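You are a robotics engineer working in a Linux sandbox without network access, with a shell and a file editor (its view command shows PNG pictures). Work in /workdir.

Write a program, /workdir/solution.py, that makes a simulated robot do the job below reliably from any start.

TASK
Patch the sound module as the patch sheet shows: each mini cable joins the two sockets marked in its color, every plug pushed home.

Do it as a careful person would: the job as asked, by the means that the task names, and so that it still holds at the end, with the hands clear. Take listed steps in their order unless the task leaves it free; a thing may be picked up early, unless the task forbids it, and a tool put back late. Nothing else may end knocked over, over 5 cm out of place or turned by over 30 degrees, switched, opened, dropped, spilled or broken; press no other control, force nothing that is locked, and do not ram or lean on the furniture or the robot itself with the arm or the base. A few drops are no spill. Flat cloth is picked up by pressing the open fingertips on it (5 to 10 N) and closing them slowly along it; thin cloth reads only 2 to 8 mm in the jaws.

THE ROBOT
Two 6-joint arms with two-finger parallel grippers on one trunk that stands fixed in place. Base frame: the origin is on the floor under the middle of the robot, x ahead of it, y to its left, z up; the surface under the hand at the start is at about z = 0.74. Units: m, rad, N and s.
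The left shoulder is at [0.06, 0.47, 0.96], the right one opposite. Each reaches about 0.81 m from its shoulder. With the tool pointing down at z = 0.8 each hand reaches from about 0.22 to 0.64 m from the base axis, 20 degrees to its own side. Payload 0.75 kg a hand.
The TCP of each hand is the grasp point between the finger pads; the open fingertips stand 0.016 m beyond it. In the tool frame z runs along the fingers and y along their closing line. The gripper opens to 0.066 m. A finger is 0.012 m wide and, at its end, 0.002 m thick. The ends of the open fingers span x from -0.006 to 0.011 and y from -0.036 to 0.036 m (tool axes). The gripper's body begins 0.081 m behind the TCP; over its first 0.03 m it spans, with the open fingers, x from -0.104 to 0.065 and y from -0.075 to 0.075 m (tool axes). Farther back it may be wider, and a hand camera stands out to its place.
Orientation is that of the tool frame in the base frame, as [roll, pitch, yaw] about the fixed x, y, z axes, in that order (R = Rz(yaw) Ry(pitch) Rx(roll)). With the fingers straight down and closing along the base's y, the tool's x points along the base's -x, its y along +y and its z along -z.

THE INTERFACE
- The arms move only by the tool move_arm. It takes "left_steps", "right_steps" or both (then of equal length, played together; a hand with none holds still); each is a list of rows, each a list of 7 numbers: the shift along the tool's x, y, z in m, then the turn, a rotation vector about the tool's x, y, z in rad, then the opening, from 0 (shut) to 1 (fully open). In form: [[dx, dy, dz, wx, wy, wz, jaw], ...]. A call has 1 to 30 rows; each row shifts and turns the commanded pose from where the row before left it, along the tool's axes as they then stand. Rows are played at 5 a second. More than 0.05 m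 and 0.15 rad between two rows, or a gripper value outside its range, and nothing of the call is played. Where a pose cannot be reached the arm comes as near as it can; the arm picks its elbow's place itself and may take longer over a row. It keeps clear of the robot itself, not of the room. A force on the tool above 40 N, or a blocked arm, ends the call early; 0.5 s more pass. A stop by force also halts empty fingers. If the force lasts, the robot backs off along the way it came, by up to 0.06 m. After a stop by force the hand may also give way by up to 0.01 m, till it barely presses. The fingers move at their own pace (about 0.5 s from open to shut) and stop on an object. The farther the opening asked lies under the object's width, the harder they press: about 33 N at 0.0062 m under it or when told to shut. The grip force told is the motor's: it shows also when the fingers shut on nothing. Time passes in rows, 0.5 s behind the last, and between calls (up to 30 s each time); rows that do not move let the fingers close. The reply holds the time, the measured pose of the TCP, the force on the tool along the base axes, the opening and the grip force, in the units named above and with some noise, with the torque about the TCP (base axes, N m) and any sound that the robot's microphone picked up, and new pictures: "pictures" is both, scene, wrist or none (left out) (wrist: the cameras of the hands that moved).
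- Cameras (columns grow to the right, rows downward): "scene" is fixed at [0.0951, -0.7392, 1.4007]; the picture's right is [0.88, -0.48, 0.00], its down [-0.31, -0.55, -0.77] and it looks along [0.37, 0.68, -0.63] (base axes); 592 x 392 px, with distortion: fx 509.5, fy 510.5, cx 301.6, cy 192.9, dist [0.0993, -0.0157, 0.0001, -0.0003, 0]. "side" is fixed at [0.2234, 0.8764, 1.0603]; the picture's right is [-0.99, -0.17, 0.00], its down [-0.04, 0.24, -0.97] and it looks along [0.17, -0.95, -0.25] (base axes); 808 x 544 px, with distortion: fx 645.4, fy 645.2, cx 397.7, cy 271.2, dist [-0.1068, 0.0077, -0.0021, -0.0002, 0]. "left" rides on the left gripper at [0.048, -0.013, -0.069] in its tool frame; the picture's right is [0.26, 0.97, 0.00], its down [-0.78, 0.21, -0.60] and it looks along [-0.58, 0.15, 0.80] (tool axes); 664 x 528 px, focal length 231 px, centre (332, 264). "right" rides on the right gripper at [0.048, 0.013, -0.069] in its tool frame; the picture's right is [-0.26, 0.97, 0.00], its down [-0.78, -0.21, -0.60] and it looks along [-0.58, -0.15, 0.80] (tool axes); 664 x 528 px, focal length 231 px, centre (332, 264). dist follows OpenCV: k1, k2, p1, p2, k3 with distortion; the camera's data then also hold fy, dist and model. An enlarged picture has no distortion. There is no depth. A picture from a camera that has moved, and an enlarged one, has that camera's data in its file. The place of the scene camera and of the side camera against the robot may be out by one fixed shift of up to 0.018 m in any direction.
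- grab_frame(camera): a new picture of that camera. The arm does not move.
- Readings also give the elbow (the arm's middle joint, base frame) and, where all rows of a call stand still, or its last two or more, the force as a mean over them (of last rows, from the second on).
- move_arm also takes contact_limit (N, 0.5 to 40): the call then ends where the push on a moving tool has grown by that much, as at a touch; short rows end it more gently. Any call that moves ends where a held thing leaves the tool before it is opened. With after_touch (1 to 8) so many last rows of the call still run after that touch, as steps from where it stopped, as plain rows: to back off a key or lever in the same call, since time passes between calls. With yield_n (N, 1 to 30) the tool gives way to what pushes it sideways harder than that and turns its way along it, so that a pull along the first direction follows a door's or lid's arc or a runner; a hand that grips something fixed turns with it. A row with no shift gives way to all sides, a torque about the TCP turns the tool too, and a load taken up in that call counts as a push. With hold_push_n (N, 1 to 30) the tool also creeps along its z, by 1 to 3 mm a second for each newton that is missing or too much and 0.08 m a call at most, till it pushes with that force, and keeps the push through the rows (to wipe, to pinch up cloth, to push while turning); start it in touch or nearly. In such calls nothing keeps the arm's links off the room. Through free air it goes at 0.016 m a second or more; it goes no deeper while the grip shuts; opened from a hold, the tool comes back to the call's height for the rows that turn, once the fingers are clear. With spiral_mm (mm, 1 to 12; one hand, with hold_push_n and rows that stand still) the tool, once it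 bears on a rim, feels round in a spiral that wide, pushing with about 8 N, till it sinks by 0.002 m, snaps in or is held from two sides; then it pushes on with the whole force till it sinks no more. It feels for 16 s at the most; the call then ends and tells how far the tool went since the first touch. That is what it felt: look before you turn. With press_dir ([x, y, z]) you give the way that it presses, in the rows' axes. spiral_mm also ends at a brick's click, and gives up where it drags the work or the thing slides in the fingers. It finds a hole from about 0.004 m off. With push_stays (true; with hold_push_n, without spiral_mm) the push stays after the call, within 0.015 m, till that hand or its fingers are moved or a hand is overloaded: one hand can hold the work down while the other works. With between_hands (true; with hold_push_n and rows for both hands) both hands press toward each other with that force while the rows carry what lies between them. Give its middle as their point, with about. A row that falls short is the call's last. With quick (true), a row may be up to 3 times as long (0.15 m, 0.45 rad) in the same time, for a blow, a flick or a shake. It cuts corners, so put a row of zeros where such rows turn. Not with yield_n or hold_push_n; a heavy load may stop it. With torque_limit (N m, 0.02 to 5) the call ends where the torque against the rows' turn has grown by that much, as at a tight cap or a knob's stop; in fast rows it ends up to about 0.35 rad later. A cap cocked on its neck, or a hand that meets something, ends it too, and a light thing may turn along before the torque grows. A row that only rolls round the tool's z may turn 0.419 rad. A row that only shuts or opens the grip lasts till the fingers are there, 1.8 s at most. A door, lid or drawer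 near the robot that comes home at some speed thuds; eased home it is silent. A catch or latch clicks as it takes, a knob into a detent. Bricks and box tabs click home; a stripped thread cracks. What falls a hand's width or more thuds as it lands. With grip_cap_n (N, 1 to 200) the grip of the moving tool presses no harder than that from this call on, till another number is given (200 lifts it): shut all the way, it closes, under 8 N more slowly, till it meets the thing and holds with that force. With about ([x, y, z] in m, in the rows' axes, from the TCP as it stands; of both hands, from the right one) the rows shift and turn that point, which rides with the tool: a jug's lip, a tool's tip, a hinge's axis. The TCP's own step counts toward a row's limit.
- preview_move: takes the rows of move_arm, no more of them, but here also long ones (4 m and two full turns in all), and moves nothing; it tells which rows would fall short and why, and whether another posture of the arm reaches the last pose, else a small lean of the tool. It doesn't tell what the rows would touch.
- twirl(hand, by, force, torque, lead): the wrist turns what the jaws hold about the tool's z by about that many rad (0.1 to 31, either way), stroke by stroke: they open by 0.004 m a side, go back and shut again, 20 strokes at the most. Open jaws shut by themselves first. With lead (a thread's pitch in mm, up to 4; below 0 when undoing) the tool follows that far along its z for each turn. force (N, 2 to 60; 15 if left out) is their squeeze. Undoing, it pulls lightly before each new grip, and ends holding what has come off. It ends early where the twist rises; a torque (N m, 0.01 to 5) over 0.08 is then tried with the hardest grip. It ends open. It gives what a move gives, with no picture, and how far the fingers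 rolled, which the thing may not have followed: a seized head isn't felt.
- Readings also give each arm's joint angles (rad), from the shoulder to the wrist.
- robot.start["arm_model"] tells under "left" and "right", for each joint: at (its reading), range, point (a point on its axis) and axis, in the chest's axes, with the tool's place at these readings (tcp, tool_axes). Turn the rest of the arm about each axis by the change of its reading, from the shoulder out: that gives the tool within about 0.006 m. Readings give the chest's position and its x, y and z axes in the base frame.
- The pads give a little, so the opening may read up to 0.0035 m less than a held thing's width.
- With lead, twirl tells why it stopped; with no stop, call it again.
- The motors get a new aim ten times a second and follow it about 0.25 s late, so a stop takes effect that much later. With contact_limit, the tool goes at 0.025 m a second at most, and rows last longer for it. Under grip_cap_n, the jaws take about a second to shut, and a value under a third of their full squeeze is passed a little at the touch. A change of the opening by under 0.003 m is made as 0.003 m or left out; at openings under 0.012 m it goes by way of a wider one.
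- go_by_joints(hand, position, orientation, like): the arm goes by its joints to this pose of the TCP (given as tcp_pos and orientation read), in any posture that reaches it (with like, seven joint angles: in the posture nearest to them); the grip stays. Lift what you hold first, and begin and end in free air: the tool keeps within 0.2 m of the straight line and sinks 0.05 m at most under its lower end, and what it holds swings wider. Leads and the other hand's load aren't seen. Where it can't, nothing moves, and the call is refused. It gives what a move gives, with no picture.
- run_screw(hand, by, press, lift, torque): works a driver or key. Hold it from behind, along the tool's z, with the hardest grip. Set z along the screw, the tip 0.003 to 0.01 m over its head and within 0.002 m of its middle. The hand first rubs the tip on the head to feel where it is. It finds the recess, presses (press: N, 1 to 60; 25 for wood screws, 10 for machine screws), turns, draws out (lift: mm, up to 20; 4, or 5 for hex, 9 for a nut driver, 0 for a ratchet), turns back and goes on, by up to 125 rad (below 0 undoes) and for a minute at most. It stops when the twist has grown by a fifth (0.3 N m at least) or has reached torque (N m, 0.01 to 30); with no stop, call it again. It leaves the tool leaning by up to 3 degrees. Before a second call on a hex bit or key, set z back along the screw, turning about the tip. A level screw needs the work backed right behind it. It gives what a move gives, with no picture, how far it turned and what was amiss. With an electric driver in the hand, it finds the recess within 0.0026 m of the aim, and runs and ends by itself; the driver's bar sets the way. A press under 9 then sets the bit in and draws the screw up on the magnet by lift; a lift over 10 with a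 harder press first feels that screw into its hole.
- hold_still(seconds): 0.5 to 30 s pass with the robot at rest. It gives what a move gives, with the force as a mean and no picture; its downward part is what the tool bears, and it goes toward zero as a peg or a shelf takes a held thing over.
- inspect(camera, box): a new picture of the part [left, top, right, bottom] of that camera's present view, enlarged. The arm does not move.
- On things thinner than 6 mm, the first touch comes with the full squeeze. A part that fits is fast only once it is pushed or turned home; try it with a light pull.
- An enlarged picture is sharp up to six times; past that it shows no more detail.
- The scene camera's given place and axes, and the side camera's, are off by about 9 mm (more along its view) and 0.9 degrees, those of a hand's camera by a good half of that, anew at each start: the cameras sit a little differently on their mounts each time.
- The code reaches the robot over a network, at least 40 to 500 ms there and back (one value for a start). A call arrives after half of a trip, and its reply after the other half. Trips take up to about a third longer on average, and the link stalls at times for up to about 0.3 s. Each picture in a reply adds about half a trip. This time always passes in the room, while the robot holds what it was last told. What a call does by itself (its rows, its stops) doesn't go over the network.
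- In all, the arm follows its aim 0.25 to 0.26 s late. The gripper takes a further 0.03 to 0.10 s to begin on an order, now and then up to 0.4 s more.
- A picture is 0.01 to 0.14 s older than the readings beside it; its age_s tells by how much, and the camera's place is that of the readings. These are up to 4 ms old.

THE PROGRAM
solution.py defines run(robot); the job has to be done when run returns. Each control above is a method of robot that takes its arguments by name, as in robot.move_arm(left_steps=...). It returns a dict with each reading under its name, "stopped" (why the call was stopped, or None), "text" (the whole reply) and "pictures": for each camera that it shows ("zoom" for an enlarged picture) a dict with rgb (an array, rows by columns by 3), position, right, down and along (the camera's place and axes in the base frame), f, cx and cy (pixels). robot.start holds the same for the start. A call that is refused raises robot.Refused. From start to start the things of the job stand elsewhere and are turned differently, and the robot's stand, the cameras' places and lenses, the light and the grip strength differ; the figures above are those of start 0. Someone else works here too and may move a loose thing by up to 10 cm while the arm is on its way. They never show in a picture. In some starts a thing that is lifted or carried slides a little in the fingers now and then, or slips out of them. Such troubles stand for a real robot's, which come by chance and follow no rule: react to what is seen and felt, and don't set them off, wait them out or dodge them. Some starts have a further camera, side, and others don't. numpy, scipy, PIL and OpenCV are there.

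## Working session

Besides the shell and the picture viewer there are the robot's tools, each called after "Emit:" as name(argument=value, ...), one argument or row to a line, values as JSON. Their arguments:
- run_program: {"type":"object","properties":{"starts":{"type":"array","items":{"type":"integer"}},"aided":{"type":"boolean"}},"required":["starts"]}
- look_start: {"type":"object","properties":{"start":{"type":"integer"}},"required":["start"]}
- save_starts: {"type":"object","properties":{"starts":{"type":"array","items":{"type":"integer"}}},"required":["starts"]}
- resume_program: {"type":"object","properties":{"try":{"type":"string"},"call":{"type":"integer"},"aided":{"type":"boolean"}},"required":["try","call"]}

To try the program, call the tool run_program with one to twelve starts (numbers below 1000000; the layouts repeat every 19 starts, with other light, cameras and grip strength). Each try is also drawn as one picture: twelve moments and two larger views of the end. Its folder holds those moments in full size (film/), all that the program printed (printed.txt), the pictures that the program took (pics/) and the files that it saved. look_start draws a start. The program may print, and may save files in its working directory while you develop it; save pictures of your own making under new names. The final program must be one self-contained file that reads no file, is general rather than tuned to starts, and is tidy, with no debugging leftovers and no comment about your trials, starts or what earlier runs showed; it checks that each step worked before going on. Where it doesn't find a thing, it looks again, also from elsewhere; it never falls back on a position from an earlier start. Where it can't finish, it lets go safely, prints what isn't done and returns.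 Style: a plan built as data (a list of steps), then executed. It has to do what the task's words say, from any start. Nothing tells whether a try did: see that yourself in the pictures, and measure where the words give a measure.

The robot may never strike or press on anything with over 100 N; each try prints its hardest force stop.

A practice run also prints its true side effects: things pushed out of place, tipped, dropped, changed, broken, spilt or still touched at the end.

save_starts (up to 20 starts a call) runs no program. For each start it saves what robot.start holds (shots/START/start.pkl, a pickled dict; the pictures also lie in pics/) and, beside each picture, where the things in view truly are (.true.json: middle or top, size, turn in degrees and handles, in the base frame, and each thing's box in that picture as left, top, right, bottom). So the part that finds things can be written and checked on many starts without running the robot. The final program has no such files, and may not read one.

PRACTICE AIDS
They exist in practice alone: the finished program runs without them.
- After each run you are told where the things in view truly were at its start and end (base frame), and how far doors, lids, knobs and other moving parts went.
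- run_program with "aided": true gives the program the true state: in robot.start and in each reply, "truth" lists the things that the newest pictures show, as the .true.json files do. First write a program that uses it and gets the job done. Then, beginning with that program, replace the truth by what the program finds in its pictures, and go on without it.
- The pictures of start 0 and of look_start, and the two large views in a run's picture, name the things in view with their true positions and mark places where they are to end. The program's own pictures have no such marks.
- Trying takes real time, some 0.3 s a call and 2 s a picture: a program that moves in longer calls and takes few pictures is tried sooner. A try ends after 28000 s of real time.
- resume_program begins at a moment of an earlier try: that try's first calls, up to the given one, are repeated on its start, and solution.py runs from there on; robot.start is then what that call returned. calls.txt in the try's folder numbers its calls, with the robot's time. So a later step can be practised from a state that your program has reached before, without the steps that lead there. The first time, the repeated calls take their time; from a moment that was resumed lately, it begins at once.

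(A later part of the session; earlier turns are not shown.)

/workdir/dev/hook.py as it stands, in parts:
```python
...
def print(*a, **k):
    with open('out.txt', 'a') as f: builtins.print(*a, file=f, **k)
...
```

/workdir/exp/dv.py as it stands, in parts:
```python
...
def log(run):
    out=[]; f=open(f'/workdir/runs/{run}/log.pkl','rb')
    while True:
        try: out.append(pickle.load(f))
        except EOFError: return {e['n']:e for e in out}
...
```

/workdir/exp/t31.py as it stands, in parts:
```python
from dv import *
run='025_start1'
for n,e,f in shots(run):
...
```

```bash
cd /workdir && cat src/j_socket.py src/k_job.py src/l_run.py dev/hook.py dev/d1.py
```

```text
# ---------------------------------------------------------------- plugging in

End = collections.namedtuple("End", "arm socket hold")
HOVER, FREE_DEPTH = 0.009, 0.007
OVERLOOK = shift((-0.055, 0, 0.08))
# A picture tells the pin's distance less well than its direction: places to try along the view.
AIMS = (-0.0005, -0.0005, -0.0018, 0.0008, -0.003, 0.002, -0.0005)


def stations(seats):
    """Where a hand passes that plugs in: at its seat, over it, and on its way back."""
    return np.array([seats, OVERLOOK @ seats, retracted(seats, 0.03), retracted(seats, 0.08)])


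class Patching:
    """Puts a cable's two pins into their sockets and pushes them home.

    Neither is pushed home before both are in, so that a cable can always be lifted off and gripped anew.
    """

    def __init__(self, rig, handling):
        self.rig, self.handling, self.world, self.arms = rig, handling, rig.world, rig.arms
        self.panel_seen = {}  # for each arm, the panel's pose as its camera last saw it

    def seats(self, arm, socket, held):
        """Tool poses that have a held plug home in a socket, and their costs."""
        headings = np.arange(-110, 111, 5) * DEG
        poses = upright(held, self.world.socket(socket), PIN, headings)
        joints, margins = arm.solve(stations(poses))
        margins[1:] += 0.06
        gaps = self.world.gaps(arm, joints, 0.02, self.world.boxes(but=socket)).min(0)
        return poses, (2 * crowding(gaps, 0.025).sum(1) + 3 * cramp(margins.min(0) / 1.6)
                       + 0.5 * (headings - joints[0, :, 0]) ** 2 + 0.3 * headings ** 2)

    def share_out(self, sockets):
        """A cable's ends: the left socket goes to the left hand."""
        return [End(arm, socket, min(INSERTS, key=lambda hold: self.seats(arm, socket, hold.plug())[1].min() + 6 * hold.angle))
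                for arm, socket in zip(self.arms, sorted(sockets, key=lambda socket: socket[::-1]))]

    def ready(self, end):
        """Whether a hand holds its plug so that it can put it into its socket."""
        grip = end.arm.grip
        return bool(grip) and grip.fit_to_insert() and self.seats(end.arm, end.socket, grip.plug)[1].min() < 9

    def take_ends(self, ends):
        """Pass the held cable between the hands till both are ready."""
        for _ in range(4):
            unready = [end for end in ends if not self.ready(end)]
            if not unready:
                return
            end = min(unready, key=lambda end: (bool(end.arm.grip), end.arm.pose[2, 3]))
            self.handling.take_hanging(end.arm, end.hold)
        raise Trouble("the plugs sit badly in the hands")

    def hover(self, ends):
        """Bring the hands over their sockets, so that both have room to go down; a hand whose pin is in stays."""
        options = []
        for arm, socket, hold in ends:
            if arm.grip and arm.grip.socket:
                options.append((arm.pose[None], np.zeros(1)))
                continue
            arm.jaw = 0 if arm.grip else NARROW / FULL_OPENING
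            poses, costs = self.seats(arm, socket, arm.grip.plug if self.ready(End(arm, socket, hold)) else hold.plug())
            best = np.argsort(costs + self.rig.whim * self.rig.chance.normal(size=len(costs)))[:14]
            options.append((poses[best], costs[best]))
        left, right = (arm.solve(stations(poses))[0] for arm, (poses, _) in zip(self.arms, options))
        gaps = gap_between(self.arms, (left[[0, 0, 1, 3], :, None], right[[0, 1, 1, 0], None])).min(0)
        costs = options[0][1][:, None] + options[1][1] + 6 * crowding(gaps, 0.035)
        if costs.min() == np.inf:
            raise Trouble("the hands cannot reach the sockets")
        print('   hover', costs.min().round(2), gaps.flat[costs.argmin()].round(3))  # DEV
        self.rig.route({arm: arm.solve(OVERLOOK @ poses[best])[0]
                        for arm, (poses, _), best in zip(self.arms, options, np.unravel_index(costs.argmin(), costs.shape))
                        if not (arm.grip and arm.grip.socket)})

    def see_panel(self, arm, socket):
        """Find the panel afresh in a wide picture; notices when the module has been moved."""
        for spread in (0.05, 0.15):
            picture = self.rig.look(arm, self.world.socket(socket) + 0.02 * Z, 0.3 + spread)
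            seen = PANEL.find(picture, inverse(picture.pose) @ self.world.panel, spread)
            if seen is not None:
                self.panel_seen[arm] = picture.pose @ seen
                print('   panel', ((self.panel_seen[arm] - self.world.panel)[:3, 3] * 1e3).round(1), PANEL.last[1], round(PANEL.last[2], 2))  # DEV
                if length(carry(self.panel_seen[arm], PANEL.dot(socket)) - self.world.socket(socket)) < 0.04:
                    return
                self.world.place_panel([levelled(picture.pose, seen)])
                raise Trouble("the module has moved")
        raise Trouble("the panel was not seen")

    def pin(self, arm, socket):
        """The held plug's frame relative to its socket, as the panel was last seen."""
        return inverse(self.panel_seen[arm] @ shift(PANEL.dot(socket))) @ arm.pose @ arm.grip.plug

    def see_pin(self, arm, socket):
        """The same from a new picture of the plug and the panel."""
        target = (carry(self.panel_seen[arm], PANEL.dot(socket)) + carry(arm.pose, arm.grip.plug[:3, 3])) / 2
        for size, spread in ((0.14, 0.015), (0.3, 0.02)):
            picture = self.rig.look(arm, target, size)
            seen = PANEL.find(picture, inverse(picture.pose) @ self.panel_seen[arm], spread)
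            if seen is not None:
                self.panel_seen[arm] = picture.pose @ seen
                fit_grip(arm, picture)
                p = self.pin(arm, socket); print('   pin', (p[:3, 3] * 1e3).round(1), np.degrees(p[:2, 2]).round(1), PANEL.last[1], round(PANEL.last[2], 2), arm.force)  # DEV
                return self.pin(arm, socket)
        raise Trouble("the panel was lost from sight")

    def shifted(self, arm, ways):
        """The tool's pose, shifted along the panel's axes."""
        return shift(np.asarray(ways) @ self.world.panel[:3, :3].T) @ arm.pose

    def line_up(self, arm, socket):
        """By sight, bring the pin's tip a little over the socket with the plug square to the panel."""
        pin = self.pin(arm, socket)
        for height in (0.03, HOVER, HOVER, HOVER):
            tip = carry(arm.pose, arm.grip.plug[:3, 3])
            turn = aligning(arm.pose[:3, :3] @ arm.grip.plug[:3, 2], -self.panel_seen[arm][:3, 2])
            pose = shift(tip) @ frame(turn) @ shift(-tip) @ arm.pose
            way = height * Z - pin[:3, 3]
            self.rig.straight(arm, shift(self.world.panel[:3, :3] @ way) @ pose, pace=0.4)
            self.panel_seen[arm] = shift((self.world.panel - self.panel_seen[arm])[:3, :3] @ way) @ self.panel_seen[arm]
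            pin = self.see_pin(arm, socket)
            if not arm.grip.fit_to_insert():
                raise Trouble(f"the {arm.grip.colour} plug has shifted in the {arm.name} hand")
            if length(pin[:3, 3] - HOVER * Z) < 0.005 and length(pin[:2, 2]) < 4 * DEG:
                return

    def peck(self, arm, socket, aim):
        """Aim the tip with the wrist, then lower it with the shoulder alone: joints that rest add no play."""
        for left in range(5, -1, -1):
            way = aim - self.pin(arm, socket)[:3, 3]
            tip, rear = ((arm.slopes(point) @ self.world.panel[:3, :3]).T for point in on_axis(arm.grip.plug, np.array([0, 0.003])))
            turns = np.linalg.lstsq(np.vstack([tip * (SHOULDER + WRIST), (rear - tip) * WRIST]), np.r_[way, 0, 0, 0], rcond=None)[0]
            down = SHOULDER / -tip[2, 1]
            miss, height = way + tip @ down * way[2], min(-way[2], -tip[2, 1] * turns[1])
            print('      aim', (miss[:2] * 1e3).round(1), round(height * 1e3, 1), (turns * 1e3).round(1))  # DEV
            if not left or (height > 0.004 and length(miss) < 0.0008):
                break
            self.rig.nudge(arm, down * (height - HOVER) if height < 0.004 else turns * WRIST)
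            self.see_pin(arm, socket)
        q = arm.joints  # DEV
        self.rig.nudge(arm, down * (FREE_DEPTH - way[2]), free=False)
        print('      peck', ((arm.joints - q) * 1e3).round(1), (arm.lead * 1e3).round(1))  # DEV
        return self.see_pin(arm, socket)

    def enter(self, end):
        """Get the pin into its socket. It is not slid far over the panel, as that would swivel the plug in the fingers."""
        arm, socket = end.arm, end.socket
        self.see_panel(arm, socket)
        self.line_up(arm, socket)
        for ahead in AIMS:
            view = arm.pose[:3, :3] @ (arm.grip.plug - arm.mount)[:3, 3]
            aim = ahead * level(view @ self.world.panel[:3, :3])
            print('    try', (aim * 1e3).round(1))  # DEV
            pin = self.peck(arm, socket, aim)
            if pin[2, 3] > -0.003 and length(pin[:2, 3] - aim[:2]) < 0.003:
                # On the rim or in the mouth: ease it toward the middle and down.
                self.rig.press(arm, self.shifted(arm, aim - pin[:3, 3] - np.outer((0.002, 0.004, 0.006), Z)), (2, 3, 4))
                print('      eased')  # DEV
                pin = self.see_pin(arm, socket)
            if pin[2, 3] < -0.003 and length(pin[:2, 3] - aim[:2]) < 0.004:
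                self.world.entered[socket], arm.grip.socket = arm.grip.colour, socket
                return
            if length(pin[:2, 2]) > 7 * DEG or length(pin[:2, 3]) > 0.009:
                self.line_up(arm, socket)
        raise Trouble(f"the {arm.grip.colour} plug did not find its socket")

    def take_standing(self, end):
        """Grip a plug that stands in its socket, unless the hand holds it already."""
        arm, socket = end.arm, end.socket
        if arm.grip:
            return
        self.see_panel(arm, socket)
        seated, colour = socket in self.world.seated, self.world.entered[socket]
        plug = self.panel_seen[arm] @ plug_frame(PANEL.dot(socket), -Z, PIN if seated else FREE_DEPTH)
        if not seated:
            del self.world.entered[socket]
        self.handling.home_in(arm, colour, plug, end.hold, (0.0022, 0.003, 0.0022))
        self.handling.shut(arm, colour, end.hold)
        self.world.entered[socket], arm.grip.socket = colour, socket

    def push_home(self, end):
        """Push the entered plug till it snaps in, and let go of it; one that jams rights itself then."""
        arm, socket = end.arm, end.socket
        self.take_standing(end)
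        colour = arm.grip.colour
        for force in (30, 37, 0):
            tip = self.see_pin(arm, socket)[:3, 3]
            if tip[2] > -0.002 or length(tip[:2]) > 0.007:
                arm.grip.socket = None
                del self.world.entered[socket]
                raise Trouble(f"the {colour} plug has left its socket")
            home = tip[2] < 0.0007 - PIN
            if force and not home:
                poses = self.shifted(arm, np.outer((0.4, 0.8, 1, 1, 1, 1, 1), -(PIN + tip[2]) * Z))
                home = "snap" in self.rig.press(arm, poses, force * np.array([0.25, 0.6, 1, 1, 1, 0.5, 0]))["text"]
                print('   push', force, home, arm.force)  # DEV
            if home:
                self.world.seated.add(socket)
                break
        arm.grip = None
        self.rig.set_jaw(arm, NARROW)
        self.rig.straight(arm, retracted(arm.pose, 0.08), pace=0.4)
        if not home:
            raise Trouble(f"the {colour} plug did not go home")

    def draw_out(self, end):
        """Take a plug straight out of its socket again; lets go of one that stays."""
        arm, socket = end.arm, end.socket
        self.take_standing(end)
        start = arm.pose[2, 3]
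        for force in (0, 6, 12):
            self.rig.press(arm, shift(np.outer((0.4, 0.8, 1, 1), PIN * Z)) @ arm.pose, -force * np.array([0.3, 0.7, 1, 1]))
            if arm.pose[2, 3] > start + 0.75 * PIN:
                arm.grip.socket = None
                del self.world.entered[socket]
                self.world.seated.discard(socket)
                self.rig.straight(arm, shift(0.04 * Z) @ arm.pose)
                self.handling.see_grip(arm)
                return
        self.rig.press(arm, arm.pose[None], [0])
        arm.grip = None
        raise Trouble(f"the {self.world.entered[socket]} plug does not come out")


# -------------------------------------------------------------------- the job

Step = collections.namedtuple("Step", "subject action arguments", defaults=[()])
PATIENCE = 8


class Job:
    """Builds the plan from the present state of things, and anew after every trouble."""

    def __init__(self, robot):
        self.world = World()
        self.rig = Rig(robot, self.world)
        self.arms = self.rig.arms
        self.survey = Survey(self.rig)
        self.handling = Handling(self.rig, self.survey)
        self.patching = Patching(self.rig, self.handling)
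        self.troubles = collections.Counter()

    def cable_steps(self, colour):
        """The steps that are left for one cable."""
        patching, sockets = self.patching, self.world.wiring[colour]
        if self.world.seated.issuperset(sockets):
            return []
        ends = patching.share_out(sockets)
        held = [end for end in ends if end.arm.grip and end.arm.grip.colour == colour]
        entered = [end for end in ends if end.socket in self.world.entered]
        steps = []
        if not all(end in entered or (end in held and patching.ready(end)) for end in ends):
            if entered:
                steps = [(patching.hover, ends)] * (entered[0] not in held) + [(patching.draw_out, entered.pop())]
            elif not held:
                steps = [(self.handling.pick, colour, {end.arm: end.hold for end in ends})]
            steps.append((patching.take_ends, ends))
        if not all(end in entered and end in held for end in ends):
            steps.append((patching.hover, ends))
        steps += [(patching.enter, end) for end in ends if end not in entered]
        steps += [(patching.push_home, end) for end in ends if end not in entered or end.socket not in self.world.seated]
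        return [Step(colour, action, arguments) for action, *arguments in steps]

    def plan(self):
        """The steps that are left; what has given too much trouble is left out."""
        if not self.world.wiring:
            steps = [Step("survey", action) for action in (self.survey.find_module, self.survey.read_sheet, self.survey.find_cables)]
        else:
            steps = [step for colour in self.world.wiring for step in self.cable_steps(colour)]
        return [step for step in steps if self.troubles[step.subject] < PATIENCE]

    def recover(self, subject):
        """Get the hands clear of whatever went wrong, and see what they still hold."""
        for arm in self.arms:
            low = arm.pose[2, 3] < PANEL_Z + 0.07
            if arm.grip and not arm.grip.socket:
                self.rig.set_jaw(arm, 0, grip_cap_n=200)
                if low:
                    self.rig.straight(arm, shift(0.04 * Z) @ arm.pose, pace=0.35)
                self.handling.see_grip(arm)
            elif not arm.grip and (low or arm.jaw == 0 or self.rig.other(arm).grip):
                self.rig.set_jaw(arm, max(NARROW, arm.opening), grip_cap_n=200)
                self.rig.straight(arm, shift(0.02 * low * Z) @ retracted(arm.pose, 0.05), pace=0.4)
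        if self.troubles[subject] >= PATIENCE:
            self.handling.lay_down()

    def perform(self, steps):
        """Carry steps out till one goes wrong."""
        for step in steps:
            self.rig.whim = 0.3 * min(self.troubles[step.subject], 4)
            try:
                step.action(*step.arguments)
            except (Trouble, self.rig.robot.Refused) as trouble:
                print(f"{step.subject}: {trouble}")
                self.troubles[step.subject] += 1
                for _ in range(3):
                    with contextlib.suppress(Trouble, self.rig.robot.Refused):
                        return self.recover(step.subject)
                return

    def finish(self):
        """Let go of everything, park the hands and tell what is not done."""
        self.perform([Step("parking", self.handling.lay_down)])
        for arm in self.arms:
            arm.grip, arm.jaw = None, 1.0
        self.perform([Step("parking", self.rig.route, ({arm: arm.home for arm in self.arms},))])
        if not self.world.wiring:
            print("Not done: the module and its patch sheet could not be made out.")
        for colour, sockets in self.world.wiring.items():
            if not all(socket in self.world.seated for socket in sockets):
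                print(f"Not done: the {colour} cable is not patched.")


def run(robot):
    job = Job(robot)
    while plan := job.plan():
        job.perform(plan)
    job.finish()
import pickle, traceback, time, sys, os
np.set_printoptions(precision=4, suppress=True, linewidth=190)
import builtins
def print(*a, **k):
    with open('out.txt', 'a') as f: builtins.print(*a, file=f, **k)
def snapshot(job):
    return dict(world=dict(vars(job.world)), lying=dict(job.survey.lying), panel_seen={a.name: v for a, v in job.patching.panel_seen.items()}, dropped=dict(job.rig.dropped),
                arms=[{k: (dict(vars(v)) if k == 'grip' and v else v) for k, v in vars(a).items() if k != 'lens'} for a in job.arms])
class Spy:
    def __init__(s, robot, n=0, start=None):
        s.r, s.n, s.job, s.start, s.Refused, s.t, s.cpu = robot, n, None, start or robot.start, robot.Refused, 0, 0
        pickle.dump(s.start, open('start.pkl', 'wb'))
    def __getattr__(s, name):
        def f(**kw):
            s.n += 1
            r = getattr(s.r, name)(**kw)
            if 'time' in r: s.t = r['time']
            if s.job:
                pickle.dump(dict(n=s.n, t=s.t, name=name, kw=kw, text=r['text'], truth=r.get('truth'), **snapshot(s.job)), open('log.pkl', 'ab'))
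            if 'heard' in r['text']: print('   HEARD', s.n, r['text'][r['text'].index('heard'):][:60].split('\n')[0])
            if r.get('stopped'): print('   STOPPED', s.n, r['stopped'][:200])
            return r
        return f
def traced(obj, spy, names):
    for name in names:
        def wrap(f, name=name):
            def g(*a, **k):
                print(f'[{spy.n} t={spy.t:.0f} cpu={time.process_time():.0f}] {name}', *[(x.arm.name, x.socket, round(float(x.hold.angle) / DEG)) if isinstance(x, End) else getattr(x, 'name', x) for x in a[:1] if isinstance(x, (str, End, Arm))])
                return f(*a, **k)
            return g
        if hasattr(obj, name): setattr(obj, name, wrap(getattr(obj, name)))
STEPS = ['pick', 'take_hanging', 'hover', 'enter', 'push_home', 'draw_out', 'recover', 'finish', 'lay_down', 'check']
def spied(spy):
    job = spy.job = Job(spy)
    for o in (job, job.handling, job.patching): traced(o, spy, STEPS)
    return job
def fresh(robot): return spied(Spy(robot))
def resumed(robot, run, n):
    d = '/workdir/runs/' + run + '/'
    job = spied(Spy(robot, n, pickle.load(open(d + 'start.pkl', 'rb'))))
    f = open(d + 'log.pkl', 'rb'); out = open('log.pkl', 'ab')
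    while True:
        try: e = pickle.load(f)
        except EOFError: break
        if e['n'] > n: break
        pickle.dump(e, out)
    out.close()
    vars(job.world).update(e['world']); job.survey.lying = e['lying']; job.patching.panel_seen = {a: e['panel_seen'][a.name] for a in job.arms if a.name in (e['panel_seen'] or {})}
    for a, v in zip(job.arms, e['arms']):
        vars(a).update(v)
        if a.grip: g = Grip(None, None); vars(g).update(a.grip); a.grip = g
        if 'left_tcp_pos' in robot.start: a.read(robot.start)
    return job
def tb(): print(''.join(traceback.format_exception(sys.exc_info()[1], limit=-4))[-1200:])
def run(robot):
    job = fresh(robot)
    try:
        while (plan := job.plan()) and job.troubles.total() < 4:
            job.perform(plan)
        job.finish()
    except Exception: tb()
```

```bash
cd /workdir; cat exp/mock.py; cat exp/dv.py; cat exp/lg.sh; cat exp/ed.py; cat exp/t10.py
```

```text
import sys; sys.path.insert(0,'/workdir/exp')
import core, pickle, time, traceback, numpy as np
from core import *
np.set_printoptions(precision=3, suppress=True, linewidth=190)
LAY=pickle.load(open('/workdir/exp/lay.pkl','rb'))
WIRING={'green':[(1,1),(1,2)],'yellow':[(1,0),(1,3)],'red':[(0,3),(2,4)],'purple':[(0,1),(1,4)],'blue':[(0,4),(2,5)],'orange':[(0,2),(1,5)]}
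V='-v' in sys.argv; BAND='-b' in sys.argv
core.print=(lambda *a,**k: print(*a)) if V else (lambda *a,**k: print('    !',*a) if not str(a[0]).startswith(' ') else None)
class Fake:
    class Refused(Exception): pass
    def __init__(s,n):
        s.start=pickle.load(open(f'/workdir/shots/{n}/start.pkl','rb')); s.arms=[Arm(h,s.start) for h in HANDS]
        s.cmd={a.name:a.pose.copy() for a in s.arms}; s.t=0; s.job=None; s.worst={}; s.step=''; s.times={}; s.info=None; s.band=None; s.needs={}
    def tick(s,dt): s.t+=dt; s.times[s.step.split()[0]]=s.times.get(s.step.split()[0],0)+dt
    def reply(s,text=''):
        r=dict(text=text,stopped=None,time=s.t)
        for a in s.arms:
            T=a.links(a.joints)[0]
            r.update({a.name+'_tcp_pos':T[:3,3],a.name+'_orientation':Rotation.from_matrix(T[:3,:3]).as_euler('xyz'),a.name+'_opening':a.opening,a.name+'_wrist_force':[0,0,0]})
        return r
    def note(s,k,v):
        if v<s.worst.get(k,(9,))[0]: s.worst[k]=(round(float(v),3),s.step,s.info)
    def move_arm(s,**kw):
        n=max(len(kw.get(a.name+'_steps',[])) for a in s.arms); assert 1<=n<=30,n
        pressing=sys._getframe(2).f_code.co_name=='press'
        for i in range(n):
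            for a in s.arms:
                if a.name+'_steps' in kw:
                    row=np.array(kw[a.name+'_steps'][i]); assert length(row[:3])<=.05 and length(row[3:6])<=.15 and 0<=row[6]<=1,(row,s.step)
                    s.cmd[a.name]=s.cmd[a.name]@frame(rotation(row[3:6]),row[:3]); q,m=a.solve(s.cmd[a.name])
                    a.joints=np.clip(a.joints,q-a.play(q),q+a.play(q)); a.opening=row[6]*.066 or .0095
                    s.info=(a.name,[sys._getframe(k).f_code.co_name for k in (2,3,4)],i,n,q.round(2).tolist()); s.note('margin',m)
                    if not pressing and s.job.world.panel is not None:
                        g=s.job.world.gaps(a,a.joints)
                        if 'pick' not in s.step: s.note('table',g[0])
                        s.note('deck',g[1:4].min()); s.note('module',g[4:6].min())
                        if len(g)>7: s.note('plugs',g[6:-1].min() if a.opening<.02 else 1)
                        if len(g)>6: s.note('sheet',g[-1])
            s.note('arms',gap_between(s.arms,[a.joints for a in s.arms]))
            s.band_step()
        s.tick(n/5+0.8)
        return s.reply('snap' if pressing and n==7 else '')
    def band_step(s):
        J=s.job; G=[a.grip for a in J.arms]; col=[g.colour for g in G if g]
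        if not col or not BAND: s.band=None; return
        plugs=[]
        for a,g in zip(s.arms,G):
            if g: plugs.append(a.links(a.joints)[0]@g.plug)
            else:
                k=[k for k in J.world.seated if J.world.entered[k]==col[0]]
                if not k: s.band=None; return
                plugs.append(plug_frame(J.world.socket(k[0]),-Z,PIN))
        E=np.array([on_axis(p,PLUG_END+.012) for p in plugs]); S=[a.spheres(a.joints) for a in s.arms]
        C=np.vstack([c for c,r in S]); R=np.hstack([r for c,r in S])+.001
        if s.band is None: s.band=np.linspace(E[0],E[1],40); s.prev=(E,C)
        E0,C0=s.prev; n=int(max(abs(C-C0).max(),abs(E-E0).max())/.002)+2; B=s.band
        for f in np.linspace(0,1,n+1)[1:]:
            c=C0+(C-C0)*f; B[[0,-1]]=E0+(E-E0)*f
            for it in range(3):
                for _ in range(2): B[1:-1]=(B[:-2]+B[2:]+B[1:-1])/3
                d=B[1:-1,None]-c; l=length(d); B[1:-1]+=(d/l[...,None]*(R-l).clip(0)[...,None]).sum(1)
            w=np.r_[0,np.cumsum(length(np.diff(B,axis=0)))]; B=np.transpose([np.interp(np.linspace(0,w[-1],40),w,x) for x in B.T])
        s.band=B; s.prev=(E,C); need=w[-1]+.024; s.needs.setdefault(s.step,[]).append(round(need,3))
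        if not (s.info[1][1]=='straight' and s.info[1][2]=='take_hanging'): s.note('-need',-need)
    def hold_still(s,seconds): s.tick(seconds+.3); return s.reply()
class Pic:
    def __init__(s,pose): s.pose=pose
    def likeness(s,c): return np.zeros((8,8),np.float32)
    def pixel(s,p): return p[...,:2]*0
def trial(n,seed=0):
    rng=np.random.default_rng(n+100*seed); L=LAY[n]; robot=Fake(n); job=robot.job=Job(robot)
    def look(arm,target=None,size=0):
        robot.tick(.4)
        if target is not None:
            px=arm.lens.pixel(carry(inverse(arm.pose@arm.mount),target)); robot.note('view',min(px.min(),(arm.lens.size-px).min())/1000)
        return Pic(arm.pose@arm.mount)
    job.rig.look=look
    PANEL.find=lambda p,g,s: inverse(p.pose)@L['panel']; PANEL.last=(0,0,0); core.find_mount=lambda p,m,o: m
    def read_sheet():
        guess=frame(about(Y,-SHEET_SLOPE),job.world.panel[:3,3]+(0.22,0,0.135)); job.world.sheet=guess@shift(0.04*Z)
        arm=sorted(job.arms,key=lambda arm:-arm.side*guess[1,3])[0]; other=job.rig.other(arm)
        job.rig.route({arm:job.survey.view(arm,guess[:3,3],0.36,60*DEG),other:other.home}); job.world.sheet=L['sheet']; job.world.wiring=WIRING
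    job.survey.read_sheet=read_sheet
    lying={c:[plug_frame(np.array(p),about(Z,np.radians(y-90))[:,0],0.025) for p,y in v.items()] for c,v in L['plugs'].items()}
    for c in WIRING: lying.setdefault(c,[plug_frame(np.array([.38,-.4,.745]),-X,.025)])
    hang={}
    def plugs_in(picture,colour,plane,spread,*a):
        holders=[a for a in job.arms if a.grip]
        if 'draw_out' in robot.step or 'push_home' in robot.step: return [plug_frame(job.world.socket(k),-Z,PIN) for k in WIRING[colour]]
        if holders:
            if spread>.04 or 0 not in hang or length(on_axis(hang[0],PLUG_MIDDLE)-plane[:3,3])>.03: hang[0]=plug_frame(plane[:3,3]+rng.normal(size=3)*(.025,.025,.01)*(1 if spread>.04 else .3),unit(-Z+rng.normal(size=3)*.12),PLUG_MIDDLE)
            return [hang[0]]
        return [p for p in lying[colour] if length(on_axis(p,PLUG_MIDDLE)[:2]-plane[:2,3])<spread+.01]
    core.plugs_in=plugs_in
    def fit_grip(arm,picture):
        g=arm.grip
        if not hasattr(g,'seen'): g.seen=1; g.plug=plug_frame(on_axis(g.plug,.033),unit(g.plug[:3,2]+(.03,0,-.03)+rng.normal(size=3)*(.03,.1,.03)),.033+rng.normal()*.0015)
        return True
    core.fit_grip=fit_grip
    t0=time.process_time()
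    def named(step):
        def f(*a):
            robot.step=f"{step.action.__name__} {step.subject} "+' '.join(f'{e.arm.name[0]}{e.socket}{round(float(e.hold.angle)/DEG)}' for e in a[:1] if isinstance(e,End))
            if V: print(robot.step)
            step.action(*a)
        return step._replace(action=f)
    while plan:=job.plan(): job.perform([named(s) for s in plan])
    robot.step='finish'; job.finish()
    print(n,'seated',len(job.world.seated),'t',round(robot.t),'cpu',round(time.process_time()-t0),dict(job.troubles))
    lim=dict(margin=-.03,table=.005,deck=.01,module=.001,plugs=.003,sheet=.01,arms=.02,view=.03); lim["-need"]=-.28
    print('    ',{k:v for k,v in robot.worst.items() if v[0]<lim[k]})
    if V: print(*[f'{k} {v[::2]}' for k,v in robot.needs.items() if max(v)>.26],sep='\n')
    return robot
Arm.give=lambda s,f: np.zeros(6)
if __name__=='__main__':
    for n in [int(a) for a in sys.argv[1:] if a.isdigit()] or range(19):
        try: r=trial(n)
        except Exception: print(n,traceback.format_exc(limit=-3))
    print({k:round(v) for k,v in r.times.items()})
import sys; sys.path.insert(0,'/workdir/exp')
from core import *; import json,glob,pickle,time
np.set_printoptions(precision=4, suppress=True, linewidth=170)
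def data(f):
    d=json.load(open(f[:-4]+'.json')); d['rgb']=cv2.imread(f)[:,:,::-1].copy(); return d
def load(f): return Picture(data(f))
def pics(run): return [f for f in sorted(glob.glob(f'/workdir/runs/{run}/pics/*.png')) if '/000_' not in f]
def dots(im,U,col=(0,255,0),r=1):
    for u in np.reshape(U,(-1,2)):
        if abs(u).max()<3000: cv2.circle(im,tuple(np.round(u*8).astype(int)),int(8*r),col,-1,cv2.LINE_AA,3)
def mont(ims,n,w,name='a'):
    ims=[cv2.resize(a,(w,int(w*a.shape[0]/a.shape[1])),interpolation=cv2.INTER_AREA if w<a.shape[1] else cv2.INTER_CUBIC) for a in ims]
    h=max(a.shape[0] for a in ims); ims=[np.pad(a,((0,h-a.shape[0]),(0,0),(0,0))) for a in ims]
    while len(ims)%n: ims.append(ims[0]*0)
    cv2.imwrite(f'/workdir/v/{name}.png',np.vstack([np.hstack(ims[i:i+n]) for i in range(0,len(ims),n)]))
def text(im,t,y=18,s=0.7): cv2.putText(im,str(t),(4,y),0,s,(0,0,0),4); cv2.putText(im,str(t),(4,y),0,s,(0,255,255),1)
def log(run):
    out=[]; f=open(f'/workdir/runs/{run}/log.pkl','rb')
    while True:
        try: out.append(pickle.load(f))
        except EOFError: return {e['n']:e for e in out}
def drawplug(im,p,plug,col=(0,255,0),r=1.5):
    dots(im,p.pixel(plug_outline(plug)[0]),col,r); dots(im,p.pixel(plug[:3,3]),(255,255,0),2)
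class O: pass
def shots(run):
    """(n, entry, file) for each picture call of a run"""
    L=log(run); own=[e for n,e in sorted(L.items()) if e['name'] in('inspect','grab_frame')]; F=pics(run)
    return [(e['n'],e,f) for e,f in zip(own[::-1],F[::-1])][::-1]
def seen(e,f):
    a=O(); vars(a).update([a for a in e['arms'] if a['name']==e['kw']['camera']][0]); p=load(f); p.pose=a.pose@a.mount
    if a.grip: g=O(); vars(g).update(a.grip); a.grip=g
    for sign in [-a.side] if a.grip else [-1,1]: p.hide(carry(inverse(a.mount),finger_corners(a.opening,sign)))
    return a,p
def ang(g): return np.degrees(np.arctan2(g[:2,2],g[2,2])).round(1)
def shots(run):
    L=log(run); own=[e for n,e in sorted(L.items()) if e['name'] in('inspect','grab_frame')]; F=[f for f in pics(run)]
    return [(e['n'],e,f) for e,f in zip(own[::-1],F[::-1])][::-1]
#!/bin/bash
cut -c1-${W:-130} /workdir/runs/$1/out.txt | grep -v -E "^   grip|aim \[|home \[|STOPPED" | awk '/peck/{getline n; print "PECK ->" n; next} /^   pin/{next} {print}'
def sub(p,a,b,n=1):
    s=open(p).read(); assert s.count(a)>=1,(p,a); open(p,'w').write(s.replace(a,b) if n==0 else s.replace(a,b,n))
def between(p,a,b,new):
    s=open(p).read(); i=s.index(a); j=s.index(b,i) if b else len(s); open(p,'w').write(s[:i]+new+s[j:])
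from dv import *
ims=[]
for arg in sys.argv[2:]:
    run,ns=arg.split(':'); S=shots(run)
    for n,e,f in S:
        if str(n) in ns.split(','):
            a,p=seen(e,f); im=cv2.imread(f); text(im,f'{run[-6:]} {n} {a.name}'); ims.append(im)
k=int(sys.argv[1]); mont(ims,k,1860//k)
```

```bash
cd /workdir && cat > exp/q1.py <<'E'
from dv import *
import re
for run in ['026_start0','026_start1','026_start2','026_start3','025_start0','025_start1','025_start2','025_start3']:
    L=log(run)
    for n,e in L.items():
        if 'out of reach' in e['text']:
            i=e['text'].index('out of reach'); print(run,n,len(e['kw'].get('left_steps',e['kw'].get('right_steps'))),repr(e['text'][max(0,i-15):i+170]), [ (a['lead']*1e3).round() for a in e['arms'] if a['name']+'_steps' in e['kw']])
L=log('026_start1'); 
for n,e in L.items():
    if 'snap' in e['text']: print(e['text']); break
E
cd exp && python3 q1.py; cat gs.py; cat ../build.py
```

```text
026_start1 404 7 "441]\nleft hand out of reach, approached as far as the arm can: row 3 (row 3: the arm would meet the robot's body; short by 0.015 m and 0.035 rad)\nright_tcp_pos: [0.4075, -0.1728, 0.8237" [array([  2.,  25.,  -0., -11.,  -4.,   8.])]
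026_start1 406 7 "441]\nleft hand out of reach, approached as far as the arm can: row 1 (row 1: the arm would meet the robot's body; short by 0.017 m and 0.035 rad)\nright_tcp_pos: [0.4074, -0.173, 0.8235]" [array([  1.,  29.,  -3.,  12.,   6., -11.])]
026_start1 409 5 "559]\nleft hand out of reach, approached as far as the arm can: row 3 (row 3: the arm would meet the robot's body; short by 0.009 m and 0.0 rad)\nright_tcp_pos: [0.4073, -0.1734, 0.823]\nr" [array([  3.,   3., -15.,  25.,  11., -20.])]
026_start1 411 4 "561]\nleft hand out of reach, approached as far as the arm can: row 1 (row 1: the arm would meet the robot's body; short by 0.014 m and 0.0 rad)\nright_tcp_pos: [0.4074, -0.1735, 0.823]\nr" [array([ -3., -20.,   7.,  -3.,   7.,   1.])]
026_start1 413 4 "561]\nleft hand out of reach, approached as far as the arm can: row 1 (row 1: the arm would meet the robot's body; short by 0.015 m and 0.0 rad)\nright_tcp_pos: [0.4074, -0.1736, 0.8229]\n" [array([ -3., -21.,   8.,  -4.,   5.,   5.])]
026_start1 415 4 "157]\nleft hand out of reach, approached as far as the arm can: row 1 (row 1: the arm would meet the robot's body; short by 0.015 m and 0.0 rad)\nright_tcp_pos: [0.4074, -0.1736, 0.8229]\n" [array([ -2., -22.,  10.,  -1.,   3.,   2.])]
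025_start1 221 7 "979]\nleft hand out of reach, approached as far as the arm can: row 3 (row 3: the arm would meet the robot's body; short by 0.02 m and 0.035 rad)\nright_tcp_pos: [0.2969, -0.2433, 1.1086]" [array([ 1., 24.,  6., -9., -5., -4.])]
time: 152.8
left_tcp_pos: [0.3627, -0.0362, 0.803]
left_orientation: [-3.058, 0.742, 1.691]
left_wrist_force: [-2.6, 3.0, 1.4]
left_moment: [0.03, -0.18, 0.13]
left_opening: 0.0095
left_finger_force: 32.8
left_joint angles: [0.885, 0.745, 0.0, 1.513, 1.072, 0.513, -1.466]
left_elbow: [0.2158, 0.279, 1.1398]
right_tcp_pos: [0.3867, -0.0853, 0.8222]
right_orientation: [3.068, 0.89, -2.882]
right_wrist_force: [-1.3, -1.3, 5.9]
right_moment: [-0.03, 0.06, -0.01]
right_opening: 0.0095
right_finger_force: 33.1
right_joint angles: [1.072, 0.522, 0.0, 1.993, -1.775, 0.55, 2.368]
right_elbow: [0.1558, -0.2939, 1.191]
left joints allow a turn about the tool's z of: [1.571, -4.538]
chest position: [-0.0001, 0.0001, 0.96]
chest axes: [[1.0, 0.0, 0.0001], [0.0, 1.0, 0.0], [-0.0001, 0.0, 1.0]]
heard: snap
import sys,re,glob
for run in sys.argv[1:]:
  for d in sorted(glob.glob(f'/workdir/runs/{run}_start*')):
    L=open(d+'/out.txt').read().split('\n'); step=''; app=home=''; nh=0; st=False
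    for i,l in enumerate(L):
        if l.startswith('['): step=l.split(']')[0][1:].split()[0]+' '+' '.join(l.split(']')[1].split()[:2]); nh=0; st=False
        if 'stretched' in l: st=True
        if l.startswith('   approach'): app=' '.join(l.split()[1:4])
        if l.startswith('   home'): home=re.sub(r'\s+',' ',l[8:]).split('] [')[0]; nh+=1
        if l.startswith('   shut') and 'take' in step:
            g=[x for x in L[i+1:i+3] if 'grip' in x]
            print(d[-10:],step.replace('take_hanging','')[:10].ljust(10),'S' if st else 'F',app.ljust(14),nh,home.ljust(46),l.split()[1],re.sub(r'\s+',' ',g[0][8:]) if g else '')
import sys,glob
parts=sorted(glob.glob('/workdir/src/[a-z]_*.py'))
code=''.join(open(p).read() for p in parts)
open('/workdir/exp/core.py','w').write(code)
if len(sys.argv)>1:
    if sys.argv[1]=='final': code=''.join(l for l in code.splitlines(True) if '# DEV' not in l)
    else: code+='\n\n'+open('/workdir/dev/hook.py').read()+open(sys.argv[1]).read()
    compile(code,'solution.py','exec')
    open('/workdir/solution.py','w').write(code)
```

```bash
cd /workdir && W=150 exp/lg.sh 026_start1 | head -120
```

```text
[8 t=9 cpu=2] pick green
   pick [5.17, 15.1, 1.54, 10.5] left [0.333 0.117 0.736] 56.0 0.028
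   touch 0.0 0.7483 [-11.3  17.9  19.9]
   shut 0.0092 [ 4.7 -4.7 -3. ]
[23 t=29 cpu=3] take_hanging right
   approach -10 20 0.033 [ 1.45 -0.04  1.76 -0.81  0.91  0.71] [0.313 0.02  0.973] [ 0. -0. -1.]
   approach 0 -10 0.04 [ 0.85  0.05  1.66  0.54  0.69 -0.32] [0.357 0.013 0.996] [-0.13  0.06 -0.99]
   shut 0.0095 [3.  3.2 0.1]
[40 t=51 cpu=4] take_hanging left
   stretched [0.003 0.001 0.241] 0.0102 [0.3 0.8 1.9] [ 1.5  1.  -1.6]
   approach -10 20 0.034 [-0.82  0.09  1.72 -0.83  0.79  0.72] [ 0.319 -0.021  0.972] [ 0. -0. -1.]
   shut 0.0078 [-2.5  2.1  0. ]
[54 t=70 cpu=5] hover
   hover 3.4 0.026
[55 t=77 cpu=5] enter ('left', (1, 1), 48)
   panel [-11.   -4.  -10.3] 264 0.79
green: the green plug has shifted in the left hand
[58 t=78 cpu=5] recover green
[63 t=82 cpu=5] take_hanging left
   stretched [ 0.008 -0.005  0.241] 0.0082 [ 1.  -0.8  3.2] [-2.4 -3.  -1.3]
   approach -20 20 0.035 [-0.76  0.19  1.58 -0.88  0.98  0.89] [ 0.321 -0.023  0.971] [ 0. -0. -1.]
   shut 0.0095 [-2.2  3.2  0.3]
[81 t=104 cpu=6] hover
   hover 3.52 0.022
[82 t=110 cpu=6] enter ('left', (1, 1), 48)
   panel [ -8.4  -2.  -12. ] 277 0.79
    try [-0.   0.5  0. ]
PECK ->   pin [ 0.3 -0.1 -2.6] [-1.   0.1] 177 0.57 [0.3 2.5 3.2]
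      eased
[93 t=118 cpu=7] enter ('right', (1, 2), 48)
   panel [  0.7   0.5 -10.6] 322 0.88
    try [-0.5 -0.   0. ]
PECK ->   pin [ 1.5 -1.2 -1.7] [ 2.3 -0.9] 120 0.72 [-2.6 -2.5  6.3]
      eased
    try [-0.5 -0.   0. ]
PECK ->   pin [ 0.2  0.1 -1.5] [-5.3 -2.7] 130 0.79 [-3.3 -3.8  8.2]
      eased
    try [-1.8 -0.1  0. ]
PECK ->   pin [-1.5 -0.4 -4. ] [-6.5 -0.8] 144 0.83 [-0.4 -0.8  4.8]
[136 t=150 cpu=10] push_home ('left', (1, 1), 48)
   HEARD 138 heard: snap
   push 30 True [-2.6  3.   1.4]
[140 t=156 cpu=10] push_home ('right', (1, 2), 48)
   HEARD 142 heard: snap
   push 30 True [-6.2 -6.8  3.1]
[144 t=161 cpu=11] pick yellow
   pick [0.37, inf, 0.39, inf] left [0.299 0.3   0.741] 48.0 0.028
   touch 4.9 0.7495 [-2.5  3.3 12.2]
   shut 0.0099 [ 4.8 -2.  -2.5]
[159 t=182 cpu=11] take_hanging right
   approach -10 20 0.033 [ 1.45 -0.04  1.76 -0.81  0.91  0.71] [0.313 0.02  0.973] [ 0. -0. -1.]
   approach -30 -10 0.039 [ 1.19 -0.08  1.87 -0.57  0.61  1.16] [ 0.332 -0.015  0.98 ] [-0.07  0.09 -0.99]
   shut 0.0092 [-1.3 -3.1 -0.1]
[172 t=201 cpu=12] hover
   hover 2.36 0.041
[173 t=207 cpu=12] enter ('left', (1, 0), 48)
   panel [ -3.  -15.9   6.8] 346 0.83
yellow: the yellow plug has shifted in the left hand
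[176 t=209 cpu=13] recover yellow
[180 t=211 cpu=13] take_hanging left
   stretched [ 0.007 -0.004  0.239] 0.0105 [ 0.9 -1.5  5. ] [ 0.9  1.3 -2.7]
   approach 0 -30 0.049 [-1.35  0.06  1.8   0.94  0.69 -0.59] [ 0.32  -0.025  0.972] [ 0. -0. -1.]
   shut 0.0095 [-0.7  4.2  0. ]
[198 t=233 cpu=14] hover
   hover 2.74 0.04
[199 t=240 cpu=14] enter ('left', (1, 0), 48)
   panel [ -5.7 -16.5   5.9] 328 0.82
    try [-0.5  0.2  0. ]
PECK ->   pin [-1.1  1.  -1.1] [0.1 1.1] 107 0.59 [-0.5 -0.1  3.9]
      eased
[210 t=247 cpu=15] enter ('right', (1, 3), 48)
   panel [ 3.  -1.7 -8.9] 296 0.85
    try [-0.5 -0.   0. ]
PECK ->   pin [-0.7  0.1 -4.6] [-0.9 -0.7] 158 0.8 [ 0.  -0.4  7.6]
[219 t=254 cpu=15] push_home ('left', (1, 0), 48)
   HEARD 221 heard: snap
   push 30 True [-8.2 11.8  5.4]
[223 t=259 cpu=16] push_home ('right', (1, 3), 48)
   HEARD 225 heard: snap
   push 30 True [-6.2 -5.   3.7]
[227 t=264 cpu=16] pick red
   pick [inf, 1.46, inf, 4.56] right [ 0.399 -0.346  0.742] 48.0 0.024
   touch 0.3 0.758 [-13.9  -5.4  23.1]
   shut 0.0095 [ 4.5  0.  -3.7]
[242 t=285 cpu=16] take_hanging left
   approach -10 20 0.033 [-0.74 -0.04  1.76 -0.81  0.91  0.71] [ 0.313 -0.02   0.973] [ 0. -0. -1.]
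   approach -20 10 0.038 [-0.75 -0.07  1.97 -0.99  0.64  1.27] [0.342 0.024 0.969] [ 0.17 -0.09 -0.98]
   shut 0.0095 [-2.8  1.7  0.7]
[255 t=303 cpu=17] take_hanging right
   stretched [ 0.011 -0.006  0.244] 0.0105 [0.6 0.5 5.6] [ 0.8 -0.1 -5. ]
   approach 10 -20 0.036 [ 0.81  0.08  1.72  0.83  0.79 -0.72] [0.323 0.018 0.973] [ 0. -0. -1.]
   shut 0.0095 [1.6 0.3 2.3]
[269 t=322 cpu=18] hover
   hover 3.68 0.055
[270 t=329 cpu=18] enter ('left', (0, 3), 48)
red: the panel was not seen
[272 t=329 cpu=19] recover red
[276 t=332 cpu=19] hover
   hover 3.69 0.053
[277 t=333 cpu=19] enter ('left', (0, 3), 48)
   panel [11.7 -9.2 13.1] 275 0.75
    try [-0.4  0.3  0. ]
PECK ->   pin [ 0.7  0.  -1.5] [0.6 1.2] 149 0.55 [-0.1  5.5  4.1]
      eased
[292 t=344 cpu=21] enter ('right', (2, 4), 48)
   panel [16.3  4.6  3. ] 162 0.48
    try [-0.3 -0.4  0. ]
PECK ->   pin [ 0.5  0.2 -1.3] [-0.4  2.4] 103 0.47 [-1.2  0.   6.5]
      eased
[303 t=352 cpu=21] push_home ('left', (0, 3), 48)
   HEARD 305 heard: snap
   push 30 True [ 1.3 -4.3  0.8]
[307 t=358 cpu=22] push_home ('right', (2, 4), 48)
   HEARD 309 heard: snap
   push 30 True [-8.  -6.1  1.5]
[311 t=363 cpu=22] pick purple
   pick [0.41, inf, 0.68, 6.22] left [0.261 0.192 0.736] 48.0 0.028
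   touch 0.2 0.7481 [-7.5 11.9 21.8]
   shut 0.0095 [ 2.  -3.1 -2.5]
[326 t=385 cpu=23] take_hanging right
```

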